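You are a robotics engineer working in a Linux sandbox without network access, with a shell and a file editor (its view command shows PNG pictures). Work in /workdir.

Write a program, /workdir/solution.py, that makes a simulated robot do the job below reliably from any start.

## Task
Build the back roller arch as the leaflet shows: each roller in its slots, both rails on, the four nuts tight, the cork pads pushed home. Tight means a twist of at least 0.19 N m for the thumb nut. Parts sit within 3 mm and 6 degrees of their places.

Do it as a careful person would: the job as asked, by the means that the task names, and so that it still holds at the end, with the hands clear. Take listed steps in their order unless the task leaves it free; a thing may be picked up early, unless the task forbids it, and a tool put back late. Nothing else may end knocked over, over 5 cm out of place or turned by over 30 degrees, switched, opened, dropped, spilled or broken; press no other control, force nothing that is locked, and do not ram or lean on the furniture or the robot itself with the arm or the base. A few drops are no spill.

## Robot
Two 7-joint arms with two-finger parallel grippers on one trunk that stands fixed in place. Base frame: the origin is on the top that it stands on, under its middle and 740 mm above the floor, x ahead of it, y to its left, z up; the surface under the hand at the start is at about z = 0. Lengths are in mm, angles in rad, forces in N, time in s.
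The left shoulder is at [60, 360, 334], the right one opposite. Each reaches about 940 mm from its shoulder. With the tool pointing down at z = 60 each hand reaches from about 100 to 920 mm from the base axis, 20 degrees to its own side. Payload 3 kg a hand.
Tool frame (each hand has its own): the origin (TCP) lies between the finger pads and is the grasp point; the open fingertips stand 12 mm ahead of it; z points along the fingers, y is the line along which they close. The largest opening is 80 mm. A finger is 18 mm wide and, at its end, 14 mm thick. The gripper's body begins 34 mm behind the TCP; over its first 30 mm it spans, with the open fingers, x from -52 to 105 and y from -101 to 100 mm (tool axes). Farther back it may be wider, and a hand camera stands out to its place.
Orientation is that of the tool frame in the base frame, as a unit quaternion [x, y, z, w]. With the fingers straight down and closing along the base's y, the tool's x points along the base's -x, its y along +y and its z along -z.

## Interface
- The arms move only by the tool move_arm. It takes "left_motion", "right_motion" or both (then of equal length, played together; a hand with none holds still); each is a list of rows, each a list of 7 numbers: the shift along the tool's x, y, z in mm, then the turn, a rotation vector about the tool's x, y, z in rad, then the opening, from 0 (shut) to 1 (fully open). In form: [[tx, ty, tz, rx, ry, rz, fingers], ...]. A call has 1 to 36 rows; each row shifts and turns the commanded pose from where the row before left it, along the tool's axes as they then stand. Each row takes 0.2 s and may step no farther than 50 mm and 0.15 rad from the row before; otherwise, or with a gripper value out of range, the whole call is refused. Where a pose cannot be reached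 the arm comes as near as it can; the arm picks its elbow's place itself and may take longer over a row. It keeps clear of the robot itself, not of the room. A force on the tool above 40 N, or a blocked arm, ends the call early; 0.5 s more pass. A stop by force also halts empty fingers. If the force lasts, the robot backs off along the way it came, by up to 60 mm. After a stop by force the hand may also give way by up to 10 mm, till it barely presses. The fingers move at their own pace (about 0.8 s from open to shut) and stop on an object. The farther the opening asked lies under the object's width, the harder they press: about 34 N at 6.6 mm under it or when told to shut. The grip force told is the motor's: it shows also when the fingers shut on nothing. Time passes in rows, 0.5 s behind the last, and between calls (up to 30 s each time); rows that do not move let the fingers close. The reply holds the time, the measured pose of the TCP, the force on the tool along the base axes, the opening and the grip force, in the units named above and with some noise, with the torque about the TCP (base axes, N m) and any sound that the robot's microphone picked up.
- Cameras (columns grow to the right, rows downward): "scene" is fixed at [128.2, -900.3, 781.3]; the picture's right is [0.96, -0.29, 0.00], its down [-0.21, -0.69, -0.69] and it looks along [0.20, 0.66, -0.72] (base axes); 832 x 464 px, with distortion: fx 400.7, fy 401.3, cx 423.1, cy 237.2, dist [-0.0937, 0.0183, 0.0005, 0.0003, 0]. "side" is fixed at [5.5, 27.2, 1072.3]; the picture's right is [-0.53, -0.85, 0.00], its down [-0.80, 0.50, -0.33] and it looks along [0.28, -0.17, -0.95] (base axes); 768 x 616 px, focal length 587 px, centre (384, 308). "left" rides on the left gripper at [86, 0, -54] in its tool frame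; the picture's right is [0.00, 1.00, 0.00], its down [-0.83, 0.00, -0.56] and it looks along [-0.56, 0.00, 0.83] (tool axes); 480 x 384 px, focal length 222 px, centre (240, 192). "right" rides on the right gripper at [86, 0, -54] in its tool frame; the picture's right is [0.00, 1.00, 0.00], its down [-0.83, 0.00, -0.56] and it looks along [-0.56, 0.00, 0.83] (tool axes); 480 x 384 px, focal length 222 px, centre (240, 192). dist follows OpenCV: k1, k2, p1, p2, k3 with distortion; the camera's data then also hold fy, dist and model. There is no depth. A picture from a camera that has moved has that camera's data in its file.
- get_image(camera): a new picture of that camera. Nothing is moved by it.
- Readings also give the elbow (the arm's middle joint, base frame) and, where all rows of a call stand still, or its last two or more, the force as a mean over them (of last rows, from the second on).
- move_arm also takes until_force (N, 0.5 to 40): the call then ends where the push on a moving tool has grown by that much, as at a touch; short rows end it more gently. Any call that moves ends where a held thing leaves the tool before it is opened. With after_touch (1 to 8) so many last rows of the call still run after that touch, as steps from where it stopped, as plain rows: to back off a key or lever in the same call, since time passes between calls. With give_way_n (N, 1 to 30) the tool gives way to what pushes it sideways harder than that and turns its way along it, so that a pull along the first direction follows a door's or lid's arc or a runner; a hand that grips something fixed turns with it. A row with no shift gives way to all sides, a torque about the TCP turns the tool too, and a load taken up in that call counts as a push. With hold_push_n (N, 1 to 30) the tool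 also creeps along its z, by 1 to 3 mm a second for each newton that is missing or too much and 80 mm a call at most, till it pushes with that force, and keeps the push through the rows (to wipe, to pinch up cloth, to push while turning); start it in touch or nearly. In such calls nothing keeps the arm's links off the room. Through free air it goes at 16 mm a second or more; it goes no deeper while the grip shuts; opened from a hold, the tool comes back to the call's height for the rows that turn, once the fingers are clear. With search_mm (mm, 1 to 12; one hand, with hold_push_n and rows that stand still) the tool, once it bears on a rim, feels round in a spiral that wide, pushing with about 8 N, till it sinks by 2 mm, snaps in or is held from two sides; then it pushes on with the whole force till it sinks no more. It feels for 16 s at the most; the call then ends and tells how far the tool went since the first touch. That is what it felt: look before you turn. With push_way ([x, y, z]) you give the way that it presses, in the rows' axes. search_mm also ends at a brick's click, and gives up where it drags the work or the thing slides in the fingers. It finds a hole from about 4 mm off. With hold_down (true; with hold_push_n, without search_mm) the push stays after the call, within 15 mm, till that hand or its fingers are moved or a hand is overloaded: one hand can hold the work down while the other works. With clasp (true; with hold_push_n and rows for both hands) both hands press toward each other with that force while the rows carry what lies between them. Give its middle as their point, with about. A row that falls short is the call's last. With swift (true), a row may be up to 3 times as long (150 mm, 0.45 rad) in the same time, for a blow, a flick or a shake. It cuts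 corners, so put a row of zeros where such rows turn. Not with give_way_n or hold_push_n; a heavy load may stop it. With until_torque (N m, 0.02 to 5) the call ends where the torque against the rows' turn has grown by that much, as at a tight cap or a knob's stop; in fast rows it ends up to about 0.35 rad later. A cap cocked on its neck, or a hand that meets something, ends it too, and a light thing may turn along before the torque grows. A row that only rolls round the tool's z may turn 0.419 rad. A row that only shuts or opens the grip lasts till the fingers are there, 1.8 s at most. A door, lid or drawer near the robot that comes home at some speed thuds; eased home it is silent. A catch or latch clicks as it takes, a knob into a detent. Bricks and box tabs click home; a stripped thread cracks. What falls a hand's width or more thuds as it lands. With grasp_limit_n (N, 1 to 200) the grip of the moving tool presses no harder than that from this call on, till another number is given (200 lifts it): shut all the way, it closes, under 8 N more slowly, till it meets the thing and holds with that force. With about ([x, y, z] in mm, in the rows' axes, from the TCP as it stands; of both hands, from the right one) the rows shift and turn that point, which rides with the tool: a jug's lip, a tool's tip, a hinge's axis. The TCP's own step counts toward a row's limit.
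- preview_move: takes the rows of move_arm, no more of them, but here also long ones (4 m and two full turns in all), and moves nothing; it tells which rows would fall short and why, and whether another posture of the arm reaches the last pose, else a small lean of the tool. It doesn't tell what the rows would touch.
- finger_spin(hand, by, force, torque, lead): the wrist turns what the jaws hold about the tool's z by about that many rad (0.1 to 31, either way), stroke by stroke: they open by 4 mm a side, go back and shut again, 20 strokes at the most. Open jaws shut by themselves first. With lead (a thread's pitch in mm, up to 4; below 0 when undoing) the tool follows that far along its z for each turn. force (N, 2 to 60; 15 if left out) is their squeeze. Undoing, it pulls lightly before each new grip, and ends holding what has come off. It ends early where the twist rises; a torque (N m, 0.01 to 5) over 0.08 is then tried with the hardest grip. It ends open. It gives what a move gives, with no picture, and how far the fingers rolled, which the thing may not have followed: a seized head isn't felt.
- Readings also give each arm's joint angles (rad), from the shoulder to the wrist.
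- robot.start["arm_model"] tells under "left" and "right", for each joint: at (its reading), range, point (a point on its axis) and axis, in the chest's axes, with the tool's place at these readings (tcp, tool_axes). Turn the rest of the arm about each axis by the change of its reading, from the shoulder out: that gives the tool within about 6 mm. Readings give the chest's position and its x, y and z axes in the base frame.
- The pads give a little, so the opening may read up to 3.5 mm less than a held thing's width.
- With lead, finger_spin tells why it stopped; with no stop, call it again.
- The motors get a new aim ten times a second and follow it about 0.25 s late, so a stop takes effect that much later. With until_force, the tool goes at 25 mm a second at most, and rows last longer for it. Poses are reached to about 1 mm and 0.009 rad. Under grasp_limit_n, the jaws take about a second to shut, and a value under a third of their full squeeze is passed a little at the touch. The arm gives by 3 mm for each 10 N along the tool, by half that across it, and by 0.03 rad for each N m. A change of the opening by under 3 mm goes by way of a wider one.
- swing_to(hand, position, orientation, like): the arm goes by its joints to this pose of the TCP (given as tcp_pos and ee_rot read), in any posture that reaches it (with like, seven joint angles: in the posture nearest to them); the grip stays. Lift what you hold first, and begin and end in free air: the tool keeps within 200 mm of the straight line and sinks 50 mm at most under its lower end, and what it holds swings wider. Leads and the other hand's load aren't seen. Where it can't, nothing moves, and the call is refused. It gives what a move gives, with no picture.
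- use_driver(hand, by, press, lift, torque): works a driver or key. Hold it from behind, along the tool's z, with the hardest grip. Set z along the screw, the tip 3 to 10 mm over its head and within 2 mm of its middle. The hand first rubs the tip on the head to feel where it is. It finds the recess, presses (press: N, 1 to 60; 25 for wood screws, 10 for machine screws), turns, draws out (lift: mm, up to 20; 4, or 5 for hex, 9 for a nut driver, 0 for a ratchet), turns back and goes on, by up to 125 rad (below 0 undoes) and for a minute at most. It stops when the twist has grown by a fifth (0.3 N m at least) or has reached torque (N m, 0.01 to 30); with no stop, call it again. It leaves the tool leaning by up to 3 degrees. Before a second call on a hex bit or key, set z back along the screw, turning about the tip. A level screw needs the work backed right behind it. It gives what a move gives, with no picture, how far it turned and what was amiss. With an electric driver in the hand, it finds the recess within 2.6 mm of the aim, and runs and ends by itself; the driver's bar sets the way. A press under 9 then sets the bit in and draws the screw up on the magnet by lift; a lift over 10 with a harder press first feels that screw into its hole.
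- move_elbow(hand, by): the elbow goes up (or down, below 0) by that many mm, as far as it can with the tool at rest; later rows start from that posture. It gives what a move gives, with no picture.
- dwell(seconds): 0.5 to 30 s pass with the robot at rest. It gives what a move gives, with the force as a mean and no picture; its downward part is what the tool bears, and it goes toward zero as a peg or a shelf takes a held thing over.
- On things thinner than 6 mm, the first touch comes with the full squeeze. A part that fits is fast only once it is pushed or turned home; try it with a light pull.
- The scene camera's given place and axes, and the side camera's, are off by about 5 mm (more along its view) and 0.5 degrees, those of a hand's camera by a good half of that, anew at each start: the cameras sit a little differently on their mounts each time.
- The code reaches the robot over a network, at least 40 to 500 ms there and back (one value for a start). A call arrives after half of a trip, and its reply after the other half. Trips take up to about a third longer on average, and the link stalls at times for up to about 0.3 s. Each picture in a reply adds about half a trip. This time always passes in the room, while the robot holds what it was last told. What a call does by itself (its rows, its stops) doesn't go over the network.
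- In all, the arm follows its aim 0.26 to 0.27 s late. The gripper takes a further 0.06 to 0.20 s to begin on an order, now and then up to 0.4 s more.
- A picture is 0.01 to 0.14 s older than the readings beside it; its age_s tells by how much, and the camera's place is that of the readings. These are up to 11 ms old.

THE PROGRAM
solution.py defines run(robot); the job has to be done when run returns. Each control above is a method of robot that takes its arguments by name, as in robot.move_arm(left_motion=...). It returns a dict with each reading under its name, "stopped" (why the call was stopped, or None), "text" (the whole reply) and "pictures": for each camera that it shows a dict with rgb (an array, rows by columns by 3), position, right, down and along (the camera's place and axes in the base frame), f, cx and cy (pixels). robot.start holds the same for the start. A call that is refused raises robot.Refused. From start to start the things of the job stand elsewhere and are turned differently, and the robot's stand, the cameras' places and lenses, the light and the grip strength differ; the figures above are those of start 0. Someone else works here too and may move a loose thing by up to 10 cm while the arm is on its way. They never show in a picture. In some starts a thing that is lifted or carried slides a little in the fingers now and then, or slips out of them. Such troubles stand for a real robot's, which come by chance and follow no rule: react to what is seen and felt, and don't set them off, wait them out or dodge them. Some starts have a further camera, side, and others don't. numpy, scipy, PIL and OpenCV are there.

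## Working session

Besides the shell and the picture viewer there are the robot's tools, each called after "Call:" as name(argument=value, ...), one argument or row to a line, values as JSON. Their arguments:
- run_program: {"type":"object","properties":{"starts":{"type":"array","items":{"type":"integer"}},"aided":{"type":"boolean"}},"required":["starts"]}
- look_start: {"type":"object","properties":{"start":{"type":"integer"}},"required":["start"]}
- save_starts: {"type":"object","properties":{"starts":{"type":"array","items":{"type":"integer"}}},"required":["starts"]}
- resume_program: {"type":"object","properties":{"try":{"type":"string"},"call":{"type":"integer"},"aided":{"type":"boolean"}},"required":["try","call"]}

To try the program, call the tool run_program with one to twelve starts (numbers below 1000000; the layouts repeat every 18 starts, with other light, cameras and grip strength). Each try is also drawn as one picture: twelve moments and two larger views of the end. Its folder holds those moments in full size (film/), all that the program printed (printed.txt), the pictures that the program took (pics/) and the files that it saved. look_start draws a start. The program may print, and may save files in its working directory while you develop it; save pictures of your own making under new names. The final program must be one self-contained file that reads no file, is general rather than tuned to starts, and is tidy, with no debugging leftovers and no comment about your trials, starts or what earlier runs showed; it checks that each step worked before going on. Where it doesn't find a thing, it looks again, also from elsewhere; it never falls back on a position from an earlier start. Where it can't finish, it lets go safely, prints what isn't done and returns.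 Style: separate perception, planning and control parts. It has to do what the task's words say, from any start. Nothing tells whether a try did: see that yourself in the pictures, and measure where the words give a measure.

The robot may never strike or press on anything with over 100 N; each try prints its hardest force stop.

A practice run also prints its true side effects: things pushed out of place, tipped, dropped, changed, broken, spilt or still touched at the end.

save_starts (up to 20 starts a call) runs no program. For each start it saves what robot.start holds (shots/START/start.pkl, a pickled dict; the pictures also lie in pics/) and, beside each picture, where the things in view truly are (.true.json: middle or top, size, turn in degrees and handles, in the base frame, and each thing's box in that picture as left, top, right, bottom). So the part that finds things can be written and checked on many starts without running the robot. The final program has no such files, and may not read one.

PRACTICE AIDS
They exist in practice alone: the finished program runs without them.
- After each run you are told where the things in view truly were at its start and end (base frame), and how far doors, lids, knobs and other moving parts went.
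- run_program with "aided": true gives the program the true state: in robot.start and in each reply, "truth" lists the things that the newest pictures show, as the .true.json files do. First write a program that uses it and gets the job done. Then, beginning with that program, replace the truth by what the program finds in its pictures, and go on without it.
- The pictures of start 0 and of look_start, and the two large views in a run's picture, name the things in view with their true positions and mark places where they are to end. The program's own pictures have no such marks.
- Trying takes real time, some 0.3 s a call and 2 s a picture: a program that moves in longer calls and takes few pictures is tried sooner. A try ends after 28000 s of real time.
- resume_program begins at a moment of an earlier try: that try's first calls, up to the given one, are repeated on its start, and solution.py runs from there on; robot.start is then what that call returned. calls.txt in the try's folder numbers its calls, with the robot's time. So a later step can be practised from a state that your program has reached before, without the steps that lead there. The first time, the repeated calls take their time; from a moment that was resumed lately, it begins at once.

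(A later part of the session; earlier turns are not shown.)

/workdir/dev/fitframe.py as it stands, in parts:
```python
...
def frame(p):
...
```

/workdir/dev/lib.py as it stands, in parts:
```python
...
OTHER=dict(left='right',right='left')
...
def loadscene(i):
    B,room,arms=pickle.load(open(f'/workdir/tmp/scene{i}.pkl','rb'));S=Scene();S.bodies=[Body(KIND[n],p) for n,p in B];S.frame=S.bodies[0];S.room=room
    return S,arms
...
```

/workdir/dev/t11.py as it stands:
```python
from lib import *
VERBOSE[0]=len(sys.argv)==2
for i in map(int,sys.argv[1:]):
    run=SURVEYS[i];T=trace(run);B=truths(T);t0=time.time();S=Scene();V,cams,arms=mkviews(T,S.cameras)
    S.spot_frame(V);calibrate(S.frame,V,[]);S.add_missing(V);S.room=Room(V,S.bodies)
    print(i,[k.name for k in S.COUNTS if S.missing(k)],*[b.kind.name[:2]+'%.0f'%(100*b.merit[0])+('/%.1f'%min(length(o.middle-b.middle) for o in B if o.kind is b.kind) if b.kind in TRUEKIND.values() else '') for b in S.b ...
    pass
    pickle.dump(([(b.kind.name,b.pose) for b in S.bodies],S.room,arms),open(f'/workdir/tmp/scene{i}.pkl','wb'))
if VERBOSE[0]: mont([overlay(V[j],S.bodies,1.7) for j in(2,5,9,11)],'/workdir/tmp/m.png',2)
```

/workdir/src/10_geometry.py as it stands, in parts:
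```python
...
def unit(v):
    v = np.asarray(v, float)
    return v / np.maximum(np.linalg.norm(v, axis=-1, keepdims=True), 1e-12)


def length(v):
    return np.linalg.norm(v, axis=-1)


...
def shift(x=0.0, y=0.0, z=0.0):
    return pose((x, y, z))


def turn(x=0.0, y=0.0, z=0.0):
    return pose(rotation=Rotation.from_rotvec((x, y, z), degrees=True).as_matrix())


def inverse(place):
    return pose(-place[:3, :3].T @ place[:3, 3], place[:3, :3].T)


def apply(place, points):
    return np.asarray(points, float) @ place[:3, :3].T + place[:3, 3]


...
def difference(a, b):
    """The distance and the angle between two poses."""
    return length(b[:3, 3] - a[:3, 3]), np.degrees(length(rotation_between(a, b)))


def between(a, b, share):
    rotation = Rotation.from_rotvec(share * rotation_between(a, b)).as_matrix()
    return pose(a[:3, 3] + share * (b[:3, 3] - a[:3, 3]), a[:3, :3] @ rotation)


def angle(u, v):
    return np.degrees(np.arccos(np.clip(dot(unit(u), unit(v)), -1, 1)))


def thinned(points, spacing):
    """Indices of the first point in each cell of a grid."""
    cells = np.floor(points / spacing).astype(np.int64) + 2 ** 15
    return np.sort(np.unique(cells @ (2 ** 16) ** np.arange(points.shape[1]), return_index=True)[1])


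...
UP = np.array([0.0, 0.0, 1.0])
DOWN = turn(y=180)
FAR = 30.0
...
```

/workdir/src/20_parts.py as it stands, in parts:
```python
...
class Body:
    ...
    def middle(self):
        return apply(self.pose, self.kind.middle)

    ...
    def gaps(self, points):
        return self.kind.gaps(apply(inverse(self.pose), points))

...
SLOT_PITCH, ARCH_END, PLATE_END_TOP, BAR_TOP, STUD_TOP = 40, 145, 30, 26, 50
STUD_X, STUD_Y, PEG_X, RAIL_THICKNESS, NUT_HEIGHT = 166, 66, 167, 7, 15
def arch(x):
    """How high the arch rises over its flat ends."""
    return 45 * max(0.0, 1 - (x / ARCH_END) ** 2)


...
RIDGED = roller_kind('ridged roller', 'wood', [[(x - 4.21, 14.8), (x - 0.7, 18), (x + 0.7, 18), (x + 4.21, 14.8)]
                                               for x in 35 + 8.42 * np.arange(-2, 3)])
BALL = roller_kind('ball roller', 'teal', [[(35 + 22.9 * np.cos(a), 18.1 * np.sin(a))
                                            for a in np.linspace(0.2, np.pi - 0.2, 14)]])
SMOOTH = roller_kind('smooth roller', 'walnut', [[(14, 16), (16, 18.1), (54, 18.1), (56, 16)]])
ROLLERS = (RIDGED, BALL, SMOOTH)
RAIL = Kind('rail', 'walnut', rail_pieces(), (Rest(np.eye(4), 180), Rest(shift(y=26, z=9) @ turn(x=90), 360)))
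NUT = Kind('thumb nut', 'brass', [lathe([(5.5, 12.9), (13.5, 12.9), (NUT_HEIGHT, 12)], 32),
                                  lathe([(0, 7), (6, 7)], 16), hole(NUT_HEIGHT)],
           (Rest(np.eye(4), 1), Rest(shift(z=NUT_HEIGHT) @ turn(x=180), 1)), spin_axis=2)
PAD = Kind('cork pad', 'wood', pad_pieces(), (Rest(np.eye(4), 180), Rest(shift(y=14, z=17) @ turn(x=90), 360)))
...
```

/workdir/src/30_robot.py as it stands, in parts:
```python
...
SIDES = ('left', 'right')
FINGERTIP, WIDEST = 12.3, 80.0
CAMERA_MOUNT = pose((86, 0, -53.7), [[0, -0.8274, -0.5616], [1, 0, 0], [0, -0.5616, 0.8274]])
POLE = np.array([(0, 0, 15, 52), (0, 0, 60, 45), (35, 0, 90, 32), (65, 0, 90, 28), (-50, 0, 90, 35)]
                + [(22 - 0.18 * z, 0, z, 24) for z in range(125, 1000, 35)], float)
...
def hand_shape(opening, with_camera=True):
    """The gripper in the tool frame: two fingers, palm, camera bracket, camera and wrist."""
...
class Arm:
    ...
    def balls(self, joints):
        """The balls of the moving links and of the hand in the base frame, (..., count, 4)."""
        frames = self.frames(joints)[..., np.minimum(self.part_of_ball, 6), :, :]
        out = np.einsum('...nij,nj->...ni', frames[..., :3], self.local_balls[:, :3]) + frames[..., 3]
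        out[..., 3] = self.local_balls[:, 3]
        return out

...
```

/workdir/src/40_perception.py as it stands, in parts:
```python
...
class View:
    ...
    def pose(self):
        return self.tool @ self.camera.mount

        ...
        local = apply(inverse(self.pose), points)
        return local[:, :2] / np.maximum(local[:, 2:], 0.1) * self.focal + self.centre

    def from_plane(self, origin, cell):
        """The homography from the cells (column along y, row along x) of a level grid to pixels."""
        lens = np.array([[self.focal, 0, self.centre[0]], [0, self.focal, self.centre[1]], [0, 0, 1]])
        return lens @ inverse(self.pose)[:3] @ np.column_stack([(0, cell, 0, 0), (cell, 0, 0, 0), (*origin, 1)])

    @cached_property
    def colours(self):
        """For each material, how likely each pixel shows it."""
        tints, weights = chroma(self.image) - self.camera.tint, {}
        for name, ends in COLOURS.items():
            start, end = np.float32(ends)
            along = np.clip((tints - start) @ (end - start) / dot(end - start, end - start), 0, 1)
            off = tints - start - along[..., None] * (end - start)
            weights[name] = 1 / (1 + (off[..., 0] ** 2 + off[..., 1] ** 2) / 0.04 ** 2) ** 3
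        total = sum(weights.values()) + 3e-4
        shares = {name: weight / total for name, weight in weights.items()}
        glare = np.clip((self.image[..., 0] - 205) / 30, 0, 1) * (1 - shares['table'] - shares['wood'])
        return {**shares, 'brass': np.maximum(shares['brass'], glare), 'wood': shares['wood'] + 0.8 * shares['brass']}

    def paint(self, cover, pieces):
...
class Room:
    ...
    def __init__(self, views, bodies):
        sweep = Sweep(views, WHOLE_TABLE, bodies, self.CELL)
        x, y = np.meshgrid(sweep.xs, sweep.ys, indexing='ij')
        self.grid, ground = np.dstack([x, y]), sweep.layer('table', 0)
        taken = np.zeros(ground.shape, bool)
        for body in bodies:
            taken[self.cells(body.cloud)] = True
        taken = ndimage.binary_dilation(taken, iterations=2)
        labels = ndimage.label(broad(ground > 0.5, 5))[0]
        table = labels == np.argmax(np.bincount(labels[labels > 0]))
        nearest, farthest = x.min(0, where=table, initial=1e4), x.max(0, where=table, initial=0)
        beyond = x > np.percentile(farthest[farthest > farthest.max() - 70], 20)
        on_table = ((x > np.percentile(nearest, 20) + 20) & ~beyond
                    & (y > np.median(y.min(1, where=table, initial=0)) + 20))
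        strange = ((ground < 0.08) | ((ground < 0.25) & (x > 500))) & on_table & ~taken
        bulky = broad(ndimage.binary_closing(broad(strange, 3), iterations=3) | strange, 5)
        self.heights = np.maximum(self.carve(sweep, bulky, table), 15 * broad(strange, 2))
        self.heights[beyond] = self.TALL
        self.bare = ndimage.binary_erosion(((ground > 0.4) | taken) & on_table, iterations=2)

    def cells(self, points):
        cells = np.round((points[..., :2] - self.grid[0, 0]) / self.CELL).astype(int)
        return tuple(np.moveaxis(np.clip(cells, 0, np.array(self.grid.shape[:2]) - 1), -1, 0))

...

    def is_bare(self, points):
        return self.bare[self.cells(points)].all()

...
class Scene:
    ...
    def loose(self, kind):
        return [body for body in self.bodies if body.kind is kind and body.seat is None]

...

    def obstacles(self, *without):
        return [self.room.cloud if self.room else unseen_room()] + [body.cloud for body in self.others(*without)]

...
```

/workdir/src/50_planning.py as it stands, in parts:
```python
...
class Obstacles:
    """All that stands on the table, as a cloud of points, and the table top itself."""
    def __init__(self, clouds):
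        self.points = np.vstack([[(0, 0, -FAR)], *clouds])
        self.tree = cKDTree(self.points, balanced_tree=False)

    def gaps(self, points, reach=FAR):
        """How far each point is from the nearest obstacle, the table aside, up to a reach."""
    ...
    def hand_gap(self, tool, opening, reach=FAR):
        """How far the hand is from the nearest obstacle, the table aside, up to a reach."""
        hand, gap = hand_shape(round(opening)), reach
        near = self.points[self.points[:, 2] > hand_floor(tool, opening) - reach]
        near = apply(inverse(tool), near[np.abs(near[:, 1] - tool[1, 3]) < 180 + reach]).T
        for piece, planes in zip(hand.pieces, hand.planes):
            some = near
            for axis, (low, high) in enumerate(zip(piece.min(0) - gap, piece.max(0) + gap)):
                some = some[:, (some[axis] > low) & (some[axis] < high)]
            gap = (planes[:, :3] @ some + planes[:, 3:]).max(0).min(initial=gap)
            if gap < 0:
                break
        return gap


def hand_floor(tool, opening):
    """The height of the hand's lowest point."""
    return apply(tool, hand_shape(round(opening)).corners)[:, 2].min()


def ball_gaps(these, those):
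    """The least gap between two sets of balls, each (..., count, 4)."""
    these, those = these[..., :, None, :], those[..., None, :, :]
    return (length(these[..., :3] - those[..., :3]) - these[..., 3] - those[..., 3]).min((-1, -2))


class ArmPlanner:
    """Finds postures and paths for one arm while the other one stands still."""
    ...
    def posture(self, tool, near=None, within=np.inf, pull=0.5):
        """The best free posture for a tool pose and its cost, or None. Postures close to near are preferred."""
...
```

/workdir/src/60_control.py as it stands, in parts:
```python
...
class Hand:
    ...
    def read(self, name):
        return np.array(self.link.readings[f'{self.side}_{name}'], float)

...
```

View /workdir/tmp/m.png

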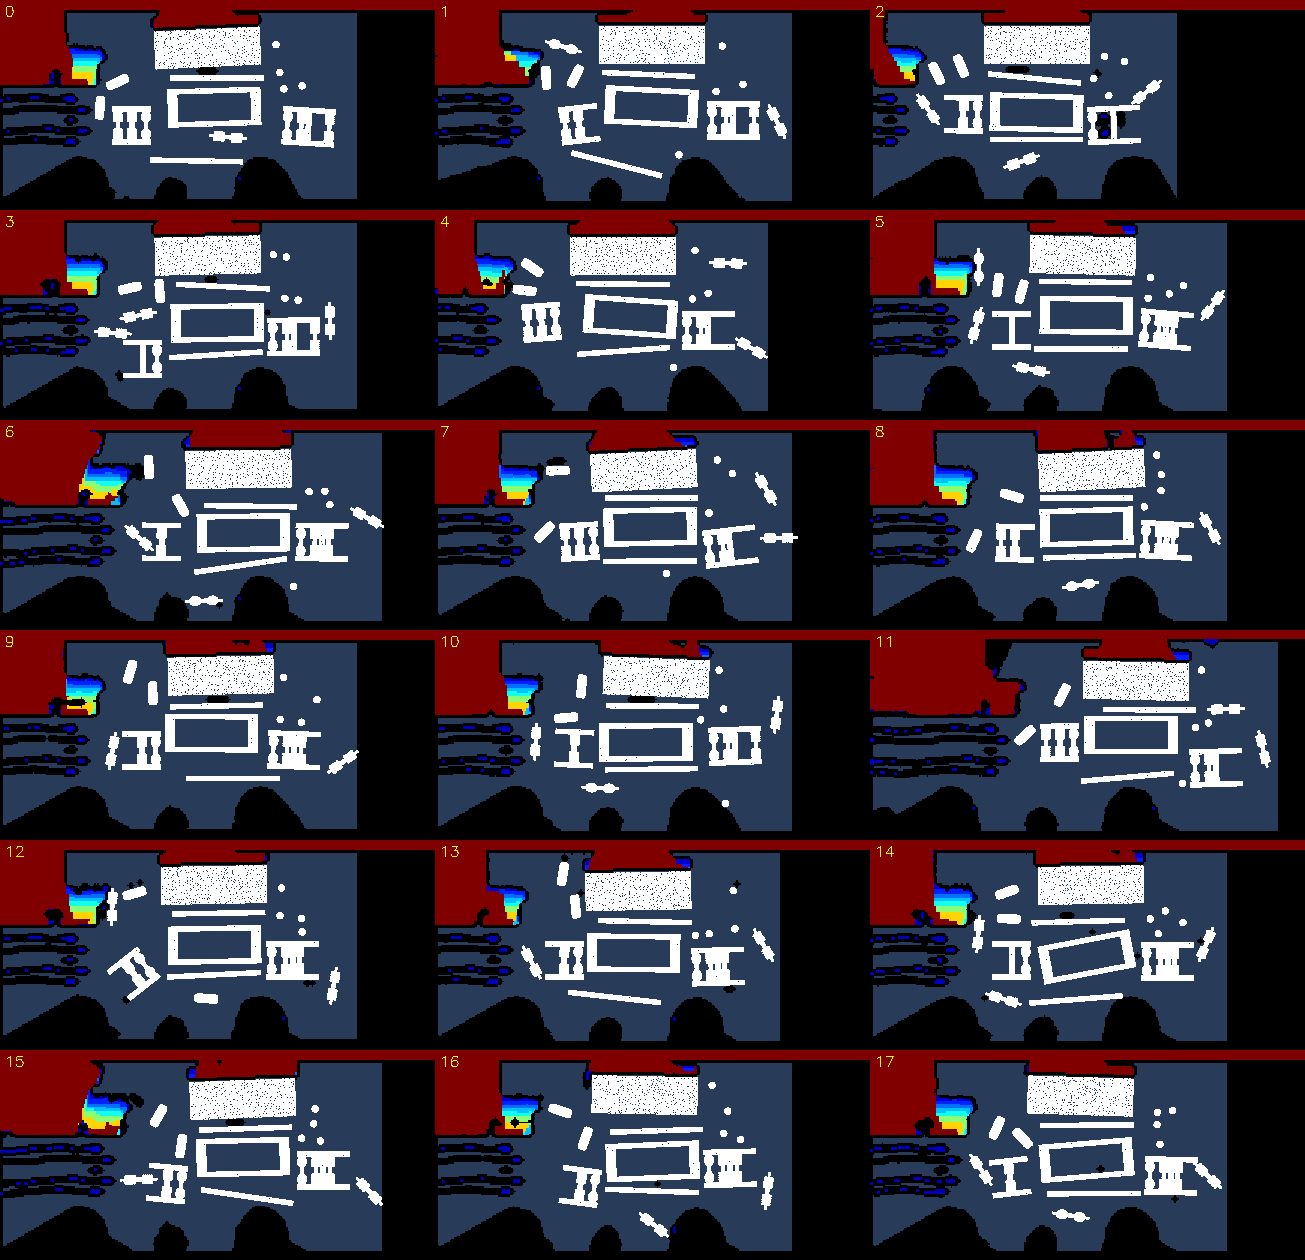

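```bash
cd /workdir && python3 - <<'E'
p='src/50_planning.py';s=open(p).read()
s=s.replace("""        self.points = np.vstack([[(0, 0, -FAR)], *clouds])
        self.tree = cKDTree(self.points, balanced_tree=False)
""","""        points = np.vstack([[(0, 0, -FAR)], *clouds])
        self.tree = cKDTree(points, balanced_tree=False)
        self.by_y = np.ascontiguousarray(points[np.argsort(points[:, 1])].T, np.float32)
""")
a=s.index("        hand, gap = hand_shape(round(opening)), reach");b=s.index("        for piece, planes in zip(hand.pieces")
s=s[:a]+"""        hand, gap = hand_shape(round(opening)), reach
        corners = apply(tool, hand.corners)
        low, high = np.float32(corners.min(0) - reach), np.float32(corners.max(0) + reach)
        near = self.by_y[:, slice(*np.searchsorted(self.by_y[1], (low[1], high[1])))]
        near = near[:, (near[2] > low[2]) & (near[2] < high[2]) & (near[0] > low[0]) & (near[0] < high[0])]
        near = tool[:3, :3].T @ (near - tool[:3, 3:])
"""+s[b:]
open(p,'w').write(s)
p='src/20_parts.py';s=open(p).read()
s+='''
AXLE_HEIGHTS = {0: 68.0, 40: 64.6, 80: 54.3, 120: 37.2}


def roller_seats(*xs):
    return [shift(x, 0, AXLE_HEIGHTS[abs(x)]) @ turn(z=90) for x in xs]


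# The leaflet's steps in their order: the kind of part, and its poses on the frame.
STEPS = {RIDGED: roller_seats(0, -80, 80), BALL: roller_seats(-40, 40), SMOOTH: roller_seats(-120, 120),
         RAIL: [shift(0, y, PLATE_END_TOP) for y in (-STUD_Y, STUD_Y)],
         NUT: [shift(x, y, PLATE_END_TOP + RAIL_THICKNESS) for x in (-STUD_X, STUD_X) for y in (-STUD_Y, STUD_Y)],
         PAD: [shift(x, 0, BAR_TOP) @ turn(z=90) for x in (-PEG_X, PEG_X)]}
'''
open(p,'w').write(s)
E
cat > src/55_grips.py <<'E'


# ======================================================================================
# Planning: how a part gets to its seat
# ======================================================================================

BACK_OFF, RAISE, LEAST_GAP = 60.0, 70.0, 1.5
PARKS = [np.array([swivel - 1.1, -0.2, -swivel, 2.25, 0.0, 1.1, 0.0]) for swivel in (0.0, -1.05, 1.05)]

Option = namedtuple('Option', 'cost pose')
# width, opening, release: the gap of the fingers that hold, fetch and leave the part; drop: how far over its seat it
# is let go; grips: poses of the tool on it; turns: those that leave it as it is; shoves: headings and fingertip heights.
Handling = namedtuple('Handling', 'width opening release drop grips turns shoves')
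Reach = namedtuple('Reach', 'cost side tool backed raised')
Transfer = namedtuple('Transfer', 'cost body grip pick put seat')
Shove = namedtuple('Shove', 'cost body start way')


def cheapest(plans):
    return min(filter(None, plans), key=lambda plan: plan.cost, default=None)


def by_cost(plans):
    return sorted(plans, key=lambda plan: plan.cost)


def both_ways(*values):
    return sorted({sign * value for value in values for sign in (1, -1)})


def backed(tool):
    """From where the empty hand comes to a pose."""
    return tool @ shift(z=-BACK_OFF)


def raised(tool):
    """From where the loaded hand comes to a pose."""
    return shift(z=RAISE) @ tool


def low_grip(x, pitch):
    """A grip with the fingertips just over the table."""
    tool = shift(x) @ turn(y=pitch) @ DOWN @ shift(z=-4)
    return shift(z=1.2 - hand_floor(tool, 0)) @ tool


FLIPS = [Option(0, turn(z=yaw)) for yaw in (0, 180)]
HANDLING = {
    **dict.fromkeys(ROLLERS, Handling(
        13.3, 28, 20, 0,
        by_cost(Option(abs(pitch) / 4 + back / 3, turn(y=pitch) @ shift(z=back) @ DOWN)
                for pitch in both_ways(0, 8) for back in (0, 6)),
        by_cost(Option(abs(roll) / 15, turn(x=roll) @ flip.pose) for roll in both_ways(0, 8, 16, 24) for flip in FLIPS),
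        [(0, 8), (180, 8)])),
    RAIL: Handling(
        17.7, 28, 24, 12,
        by_cost(Option(abs(roll) / 4 + abs(x) / 30 + back / 6,
                       shift(x, 0, arch(x) + RAIL_THICKNESS / 2) @ turn(x=roll) @ shift(z=back) @ DOWN)
                for x in both_ways(22, 60) for roll in both_ways(0, 6, 11, 16, 21) for back in (3.5, 6.5)),
        FLIPS, [(heading, height) for heading in (0, 180) for height in (2.5, 17, 27)]),
    NUT: Handling(
        25.2, 40, 34, 6.5,
        by_cost(Option(abs(pitch) / 10, low_grip(0, pitch)) for pitch in (0, -20, 20, 40)),
        [Option(0, turn(z=yaw)) for yaw in range(0, 360, 15)], [(heading, 4) for heading in range(0, 360, 45)]),
    PAD: Handling(
        33.4, 46, 39, 4,
        by_cost(Option(abs(pitch) / 10 + abs(x) / 15, low_grip(x, pitch))
                for x in both_ways(0, 24) for pitch in (0, -20, 20, 40)),
        FLIPS, [(heading, 4) for heading in range(0, 360, 90)])}


def park_posture(arm, point):
    """The resting posture that leaves the other hand most room at a point."""
    hand = np.array([(*point[:2], z, 0) for z in (100, 200, 300, 400)])
    return max(PARKS, key=lambda posture: min(220, ball_gaps(hand, arm.balls(posture))))


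class PartPlanner:
    """Plans the next move of one part: onto a seat, or else to where it can be gripped better.

    Tool poses near those that failed before cost extra, so that a new try differs from the last.
    """

    def __init__(self, scene, arms, body, seats, failures, ignored=()):
        self.scene, self.arms, self.body, self.seats, self.failures = scene, arms, body, seats, failures
        self.handling, self.obstacles = HANDLING[body.kind], Obstacles(scene.clouds(body, *ignored))
        self.seatings = {}

    def reach(self, side, tool, cost):
        """The postures with which one arm comes to a tool pose and leaves it, or None."""
        other = self.arms[OTHER[side]]
        planner = ArmPlanner(self.arms[side], READY, self.obstacles, other, park_posture(other, tool[:3, 3]))
        there = planner.posture(tool, pull=0.1)
        ends = there and [planner.posture(end, there[0], within=0.7, pull=3) for end in (backed(tool), raised(tool))]
        if not ends or not all(ends):
            return None
        failed = sum(np.all(np.less(difference(tool, other), (4, 4))) for other in self.failures[side])
        return Reach(cost + there[1] + 6 * failed, side, tool, ends[0][0], ends[1][0])

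    def crowding(self, poses):
        """The cost of the hand's least gap at these pairs of tool pose and opening; None if there is no room."""
        gap = 10.0
        for tool, opening in poses:
            gap = self.obstacles.hand_gap(tool, opening, gap)
            if gap < LEAST_GAP or hand_floor(tool, opening) < 0.9:
                return None
        return 10 / gap - 1

    def reaches(self, place, grip, opening):
        """For each arm that can, the best way to hold the part by a grip while the part is at a place."""
        best = {}
        for cost, twist in self.handling.turns:
            tool = place @ twist @ grip.pose
            hopeful = [side for side in SIDES if side not in best or best[side].cost > cost + 0.3]
            crowding = self.crowding([(tool @ shift(z=-back), opening) for back in (0, 12, 30, BACK_OFF)]
                                     + [(shift(z=up) @ tool, self.handling.width) for up in (12, 30, RAISE)]
                                     ) if hopeful else None
            for side in hopeful if crowding is not None else ():
                if found := cheapest([best.get(side), self.reach(side, tool, cost + crowding)]):
                    best[side] = found
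        return best

    def picks(self, place):
        for grip in self.handling.grips:
            for pick in self.reaches(place, grip, self.handling.opening).values():
                yield grip, pick

    def seating(self, grip, side):
        """The best seat for the part in this grip and the way to it, or None."""
        if id(grip) not in self.seatings:
            can_spin = self.body.kind is not NUT or angle(grip.pose[:3, 2], -UP) < 1
            self.seatings[id(grip)] = sorted(
                ((put, seat) for seat in self.seats if can_spin for put in self.reaches(
                    shift(z=self.handling.drop) @ self.scene.frame.pose @ seat, grip, self.handling.release).values()),
                key=lambda pair: pair[0].cost)
        return next((pair for pair in self.seatings[id(grip)] if pair[0].side == side), None)

    def direct(self, place):
        """The best transfer from a place straight to a seat, or None."""
        best = None
        for grip in self.handling.grips:
            puts = {side: pair for side in SIDES if (pair := self.seating(grip, side))}
            if any(not best or grip.cost + put.cost < best.cost for put, _ in puts.values()):
                picks = self.reaches(place, grip, self.handling.opening)
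                best = cheapest([best] + [Transfer(grip.cost + picks[side].cost + put.cost, self.body, grip, picks[side], put, seat)
                                          for side, (put, seat) in puts.items() if side in picks])
        return best

    def room_around(self, place, reach=FAR):
        """How far the part would lie from everything else, up to a reach."""
        points = apply(place, self.body.kind.sparse)
        bases = min(length(points[:, :2] - arm.shoulder[:2]).min() - BASE_RADIUS for arm in self.arms.values())
        return min(self.obstacles.gaps(points, reach).min(), bases, ball_gaps(np.c_[points, 0 * points[:, 0]], POLE))

    @cached_property
    def free_places(self):
        """Open places on the table from which the part could go on to a seat, the best first."""
        kind, room = self.body.kind, self.scene.room
        spots = room.grid[::5, ::5][room.bare[::5, ::5]]
        openness = self.obstacles.gaps(np.c_[spots, np.full(len(spots), 15)], 90)
        costs = length(spots - self.scene.frame.middle[:2]) / 150 - openness / 10
        places = []
        for x, y in spots[np.argsort(costs)][np.sort(costs) < 0]:
            for yaw in range(0, kind.rests[0].span, 30):
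                place = shift(x, y) @ turn(z=yaw) @ kind.rests[0].pose
                if (room.is_bare(apply(place, kind.sparse)) and self.room_around(place) > 20
                        and all(np.any(np.greater(difference(place, other.pose), (80, 40))) for other in places)
                        and (not self.seats or (onward := self.direct(place)))):
                    places.append(Option(onward.cost if self.seats else 0, place))
            if len(places) >= 12:
                break
        return by_cost(places)

    def aside(self, allowed=lambda place: True):
        """The best transfer to a free place on the table, or None."""
        best = None
        for grip, pick in self.picks(self.body.pose):
            for cost, place in self.free_places:
                cost += grip.cost + pick.cost + 6
                if (not best or cost < best.cost) and allowed(place):
                    put = self.reaches(place, grip, self.handling.opening).get(pick.side)
                    best = cheapest([best, put and Transfer(cost + put.cost, self.body, grip, pick, put, None)])
        return best

    def push(self, way, height):
        """The best start for the shut fingertips, at this height, to push the part along a way, or None."""
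        cloud, best = self.body.cloud, None
        for tilt, lean, yaw in itertools.product((0, -15, 15, -30, 30), (0, -15), (90, 270, 0, 180)):
            cost = abs(tilt) / 10 + abs(lean) / 20
            if best and cost > best.cost:
                continue
            tool = (turn(z=np.degrees(np.arctan2(way[1], way[0]))) @ turn(x=tilt) @ turn(y=lean) @ turn(z=yaw)
                    @ DOWN @ shift(z=-FINGERTIP))
            behind = self.body.middle - (self.body.kind.radius + 40) * unit(way)
            tool = shift(*behind[:2], height - hand_floor(tool, 0)) @ tool
            for _ in range(25):
                gap = hand_shape(0).gaps(apply(inverse(tool), cloud)).min()
                tool = shift(*gap * unit(way)) @ tool
                if gap < 0.3:
                    break
            else:
                continue
            start, end = shift(*-RUN_UP * unit(way)) @ tool, shift(*way) @ tool
            path = [between(start, end, share) for share in np.linspace(0, 1, 2 + int(length(way) / 12))]
            crowding = self.crowding([(step, 0) for step in path + [raised(start), raised(end)]])
            for side in SIDES if crowding is not None else ():
                first, last = self.reach(side, start, cost + crowding), self.reach(side, end, 0)
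                if first and last and np.abs(first.raised - last.raised).max() < 1:
                    best = cheapest([best, first._replace(cost=first.cost + last.cost / 2)])
        return best

    def shove(self):
        """The best push along the table after which the part can go straight to a seat, or None."""
        place, best = self.body.pose, None
        needed = min(5, self.room_around(place) - 2)
        for heading, shoves in itertools.groupby(self.handling.shoves, key=lambda pair: pair[0]):
            heights, direction = [height for _, height in shoves], (turn(z=heading) @ place)[:3, 0]
            for distance in range(20, 260, 20):
                moved = shift(*distance * direction) @ place
                if self.room_around(moved) < needed or not self.scene.room.is_on_table(apply(moved, self.body.kind.sparse)):
                    break
                onward = self.direct(moved)
                for height in heights if onward else ():
                    cost = onward.cost + distance / 50 + height / 12 + 4
                    if (not best or cost < best.cost) and (start := self.push(distance * direction, height)):
                        best = cheapest([best, Shove(cost + start.cost / 2, self.body, start, distance * direction)])
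        return best


def plan_move(scene, arms, kind, seats, failures):
    """The next move towards filling one of the seats with a loose part of this kind, or None."""
    planners = [PartPlanner(scene, arms, body, seats, failures) for body in scene.loose(kind)]
    best = cheapest(planner.direct(planner.body.pose) for planner in planners)
    if not best or best.cost > 14:
        best = cheapest([best] + [plan for planner in planners for plan in (planner.shove(), planner.aside())])
    return best
E
python3 - <<'E'
p='/workdir/src/55_grips.py';s=open(p).read()
s=s.replace("BACK_OFF, RAISE, LEAST_GAP = 60.0, 70.0, 1.5","BACK_OFF, RAISE, RUN_UP, LEAST_GAP = 60.0, 70.0, 8.0, 1.5\nREADY = np.array([0.3, 0.2, 0.0, 2.2, 0.0, 0.7, -0.8])")
open(p,'w').write(s)
p='/workdir/src/30_robot.py';s=open(p).read()
s=s.replace("FINGERTIP, WIDEST = 12.3, 80.0","OTHER = {'left': 'right', 'right': 'left'}\nFINGERTIP, WIDEST, BASE_RADIUS = 12.3, 80.0, 97.0")
open(p,'w').write(s)
p='/workdir/src/10_geometry.py';s=open(p).read()
s=s.rstrip('\n')+'''

    @cached_property
    def sparse(self):
        return self.cloud[thinned(self.cloud, 6)]

'''
open(p,'w').write(s)
p='/workdir/src/40_perception.py';s=open(p).read()
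s=s.replace("def obstacles(self, *without)","def clouds(self, *without)")
s=s.replace("        on_table = ((x >","        self.on_table = ((x >").replace("                    & (y > np.median","                         & (y > np.median").replace("& on_table","& self.on_table")
s=s.replace("    def is_bare(self","    def is_on_table(self, points):\n        return self.on_table[self.cells(points)].all()\n\n    def is_bare(self")
open(p,'w').write(s)
E
cd dev; cat > t13.py <<'E'
from lib import *
for i in map(int,sys.argv[1:]):
    S,arms=loadscene(i);out=[];t00=time.time()
    for kind,seats in STEPS.items():
        seats=list(seats);n=0;out.append('|'+kind.name[:3])
        while seats and S.loose(kind) and n<10:
            t0=time.time();p=plan_move(S,arms,kind,seats,{s:[] for s in SIDES});n+=1;dt=time.time()-t0;tt='(%.0fs)'%dt if dt>2 else ''
            if p is None:
                b=S.loose(kind)[0];out.append('NONE%s'%b.middle[:2].round().astype(int)+tt);b.seat=seats.pop();b.pose=S.frame.pose@b.seat;continue
            if isinstance(p,Shove):
                p.body.pose=shift(*p.way)@p.body.pose;out.append('shove%s%.0f:%.0f'%(p.start.side[0],length(p.way),p.cost)+tt)
            elif p.seat is None:
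                p.body.pose=level(p.body.kind,p.put.tool@inverse(p.grip.pose));out.append('aside%s%s%s:%.0f'%(p.pick.side[0],p.body.kind.name[:3],p.body.middle[:2].round().astype(int),p.cost)+tt)
            else:
                p.body.seat=p.seat;p.body.pose=S.frame.pose@p.seat;seats=[s for s in seats if s is not p.seat]
                out.append('%s%.0f'%(p.pick.side[0],p.cost)+('/r%.0f'%angle(p.grip.pose[:3,2],-UP) if kind is RAIL else '')+tt)
    print(i,*out,'%.0fs'%(time.time()-t00),flush=True)
E
cat >> ../src/20_parts.py <<'E'


def level(kind, place):
    """The same pose of a thing; a roller's is spun so that its z points up."""
    if kind not in ROLLERS:
        return place
    across = unit(np.cross(UP, place[:3, 0]))
    return pose(place[:3, 3], np.column_stack([place[:3, 0], across, np.cross(place[:3, 0], across)]))
E
cat > all.sh <<'E'
#!/bin/bash
cd /workdir/dev; (python3 $1 0 1 2 3 4 5 6 7 8 > /tmp/a.txt 2>&1 &  python3 $1 9 10 11 12 13 14 15 16 17 > /tmp/b.txt 2>&1; wait); cat /tmp/a.txt /tmp/b.txt
E
chmod +x all.sh; ./all.sh t11.py >/dev/null; ./all.sh t13.py
```

```text
0 |rid r0 r2 r4 |bal l4 r5 |smo l5 shovel40:15 l7 |rai l6/r0(2s) shover120:17(2s) l8/r11 |thu r0(3s) r0 r1 r3 |cor l4 l4 19s
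1 |rid r0 r2 r4 |bal r3 r5 |smo l5 r12 |rai l9/r16(3s) shover80:16(3s) l7/r6 |thu r0(3s) r1 r1 asidelthu[630 120]:11(21s) l1 |cor l2 shover60:10(2s) l2 42s
2 |rid l0 r0 |bal l3 r4 |smo r4 NONE[131  81](7s) |rai l7/r0(2s) r12/r21 |thu r1(2s) r1 r1 l1 |cor shovel20:7(5s) l2 shovel40:12(2s) l3 27s
3 |rid r0 r2 r8 |bal r3(2s) r12 |smo l5 r7 |rai l6/r6(2s) l12/r0 |thu r0(3s) r0 r1 asiderthu[660 210]:10(19s) l1 |cor l2 NONE[452  48](2s) 37s
4 |rid r1 l1 r2 |bal l3 l4 |smo r5 l6 |rai l6/r6 shover80:17(7s) l8/r11 |thu r0(2s) r0 r1 asidelthu[180  90]:10(24s) l1 |cor l2 l3 43s
5 |rid r0(2s) r4 shovel120:11(18s) r1 |bal l5 shover40:10 l3 |smo r5 r8 |rai l6/r6(2s) NONE[ 489 -176] |thu r0(3s) r0 r1 r3 |cor l2 shovel40:8(2s) l2 37s
6 |rid r0(2s) l1 r4 |bal r6(2s) l6 |smo r5 r6 |rai l11/r11(3s) shover100:15 r7/r0 |thu r0 r1 r1 NONE[ 111 -488] |cor r2 NONE[588  92](3s) 21s
7 |rid r0 r2 r8 |bal l4(2s) l6 |smo r5 l6 |rai l6/r6(2s) shover120:20(9s) l10/r16 |thu r0(3s) r0 r1 l1 |cor r2 r3 25s
8 |rid r0 r2 r5 |bal l5 l6 |smo l5 r7 |rai l7/r6(2s) NONE[ 465 -180](6s) |thu r0(3s) r0 r1 asiderthu[600  90]:13(10s) l1 |cor l2 r3 29s
9 |rid r1 r1 r6 |bal l5(2s) l9 |smo l5 r6 |rai l6/r0(2s) shover160:17(4s) r6/r6 |thu r0(2s) r0 r1 asiderthu[480 210]:10(10s) l1 |cor r2 shovel20:7 l2 31s
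10 |rid r1 r2 r4 |bal r4(2s) shovel40:9(5s) l3 |smo r5 l5 |rai l10/r21(2s) shovel80:16(5s) l8/r11 |thu r0(3s) r0 asiderthu[ 570 -480]:9(23s) r1 asiderthu[630 210]:12(25s) l1 |cor shovel40:8(4s) l2 shovel80:9(3s) l3 81s
11 |rid r0 r1 l2 |bal r3 r4 |smo r5 r5 |rai shover180:17(23s) r6/r0(2s) shover60:19(15s) l11/r11 |thu r1 r1 asiderthu[180  90]:10(63s) l1 NONE[ 162 -563] |cor r2 shover20:7 r2 116s
12 |rid r1 r7 shovel80:15 l8 |bal l4(2s) l4 |smo r5 r6 |rai l7/r6(2s) shover120:17(4s) l8/r11 |thu r0(3s) r0 r1 r3 |cor l2 l3 20s
13 |rid r0 r1 l3 |bal l3 l5 |smo l5 r11 |rai l10/r16(3s) shover20:14(3s) l7/r6 |thu r0(3s) r1 r1 l1 |cor shovel40:9(3s) l2 shovel20:8 l2 22s
14 |rid r1 r1 r7 |bal l3(2s) l6 |smo r6 l7 |rai r6/r0(3s) l6/r0 |thu r0(3s) r1 r1 asiderthu[360 270]:8(26s) l2 |cor l2 l2 43s
15 |rid r1 r1 r2 |bal r4(2s) r5 |smo r5 r6 |rai l10/r16(3s) shover140:17(5s) r7/r11 |thu r0(2s) r0 r1 r3 |cor r2 shovel20:8 r2 22s
16 |rid l1 r1 r5 |bal r4(2s) l6 |smo l5 r6 |rai r6/r6(3s) l7/r6 |thu r0(3s) r0 r1 asiderthu[360 270]:11(30s) l1 |cor r2 shovel20:7 l3 48s
17 |rid r1 r3 r7 |bal l3(2s) r10 |smo l5 r6 |rai l6/r6(2s) shover60:17(2s) l8/r6 |thu r0(3s) r1 r1 r3 |cor l2 l2 18s
```

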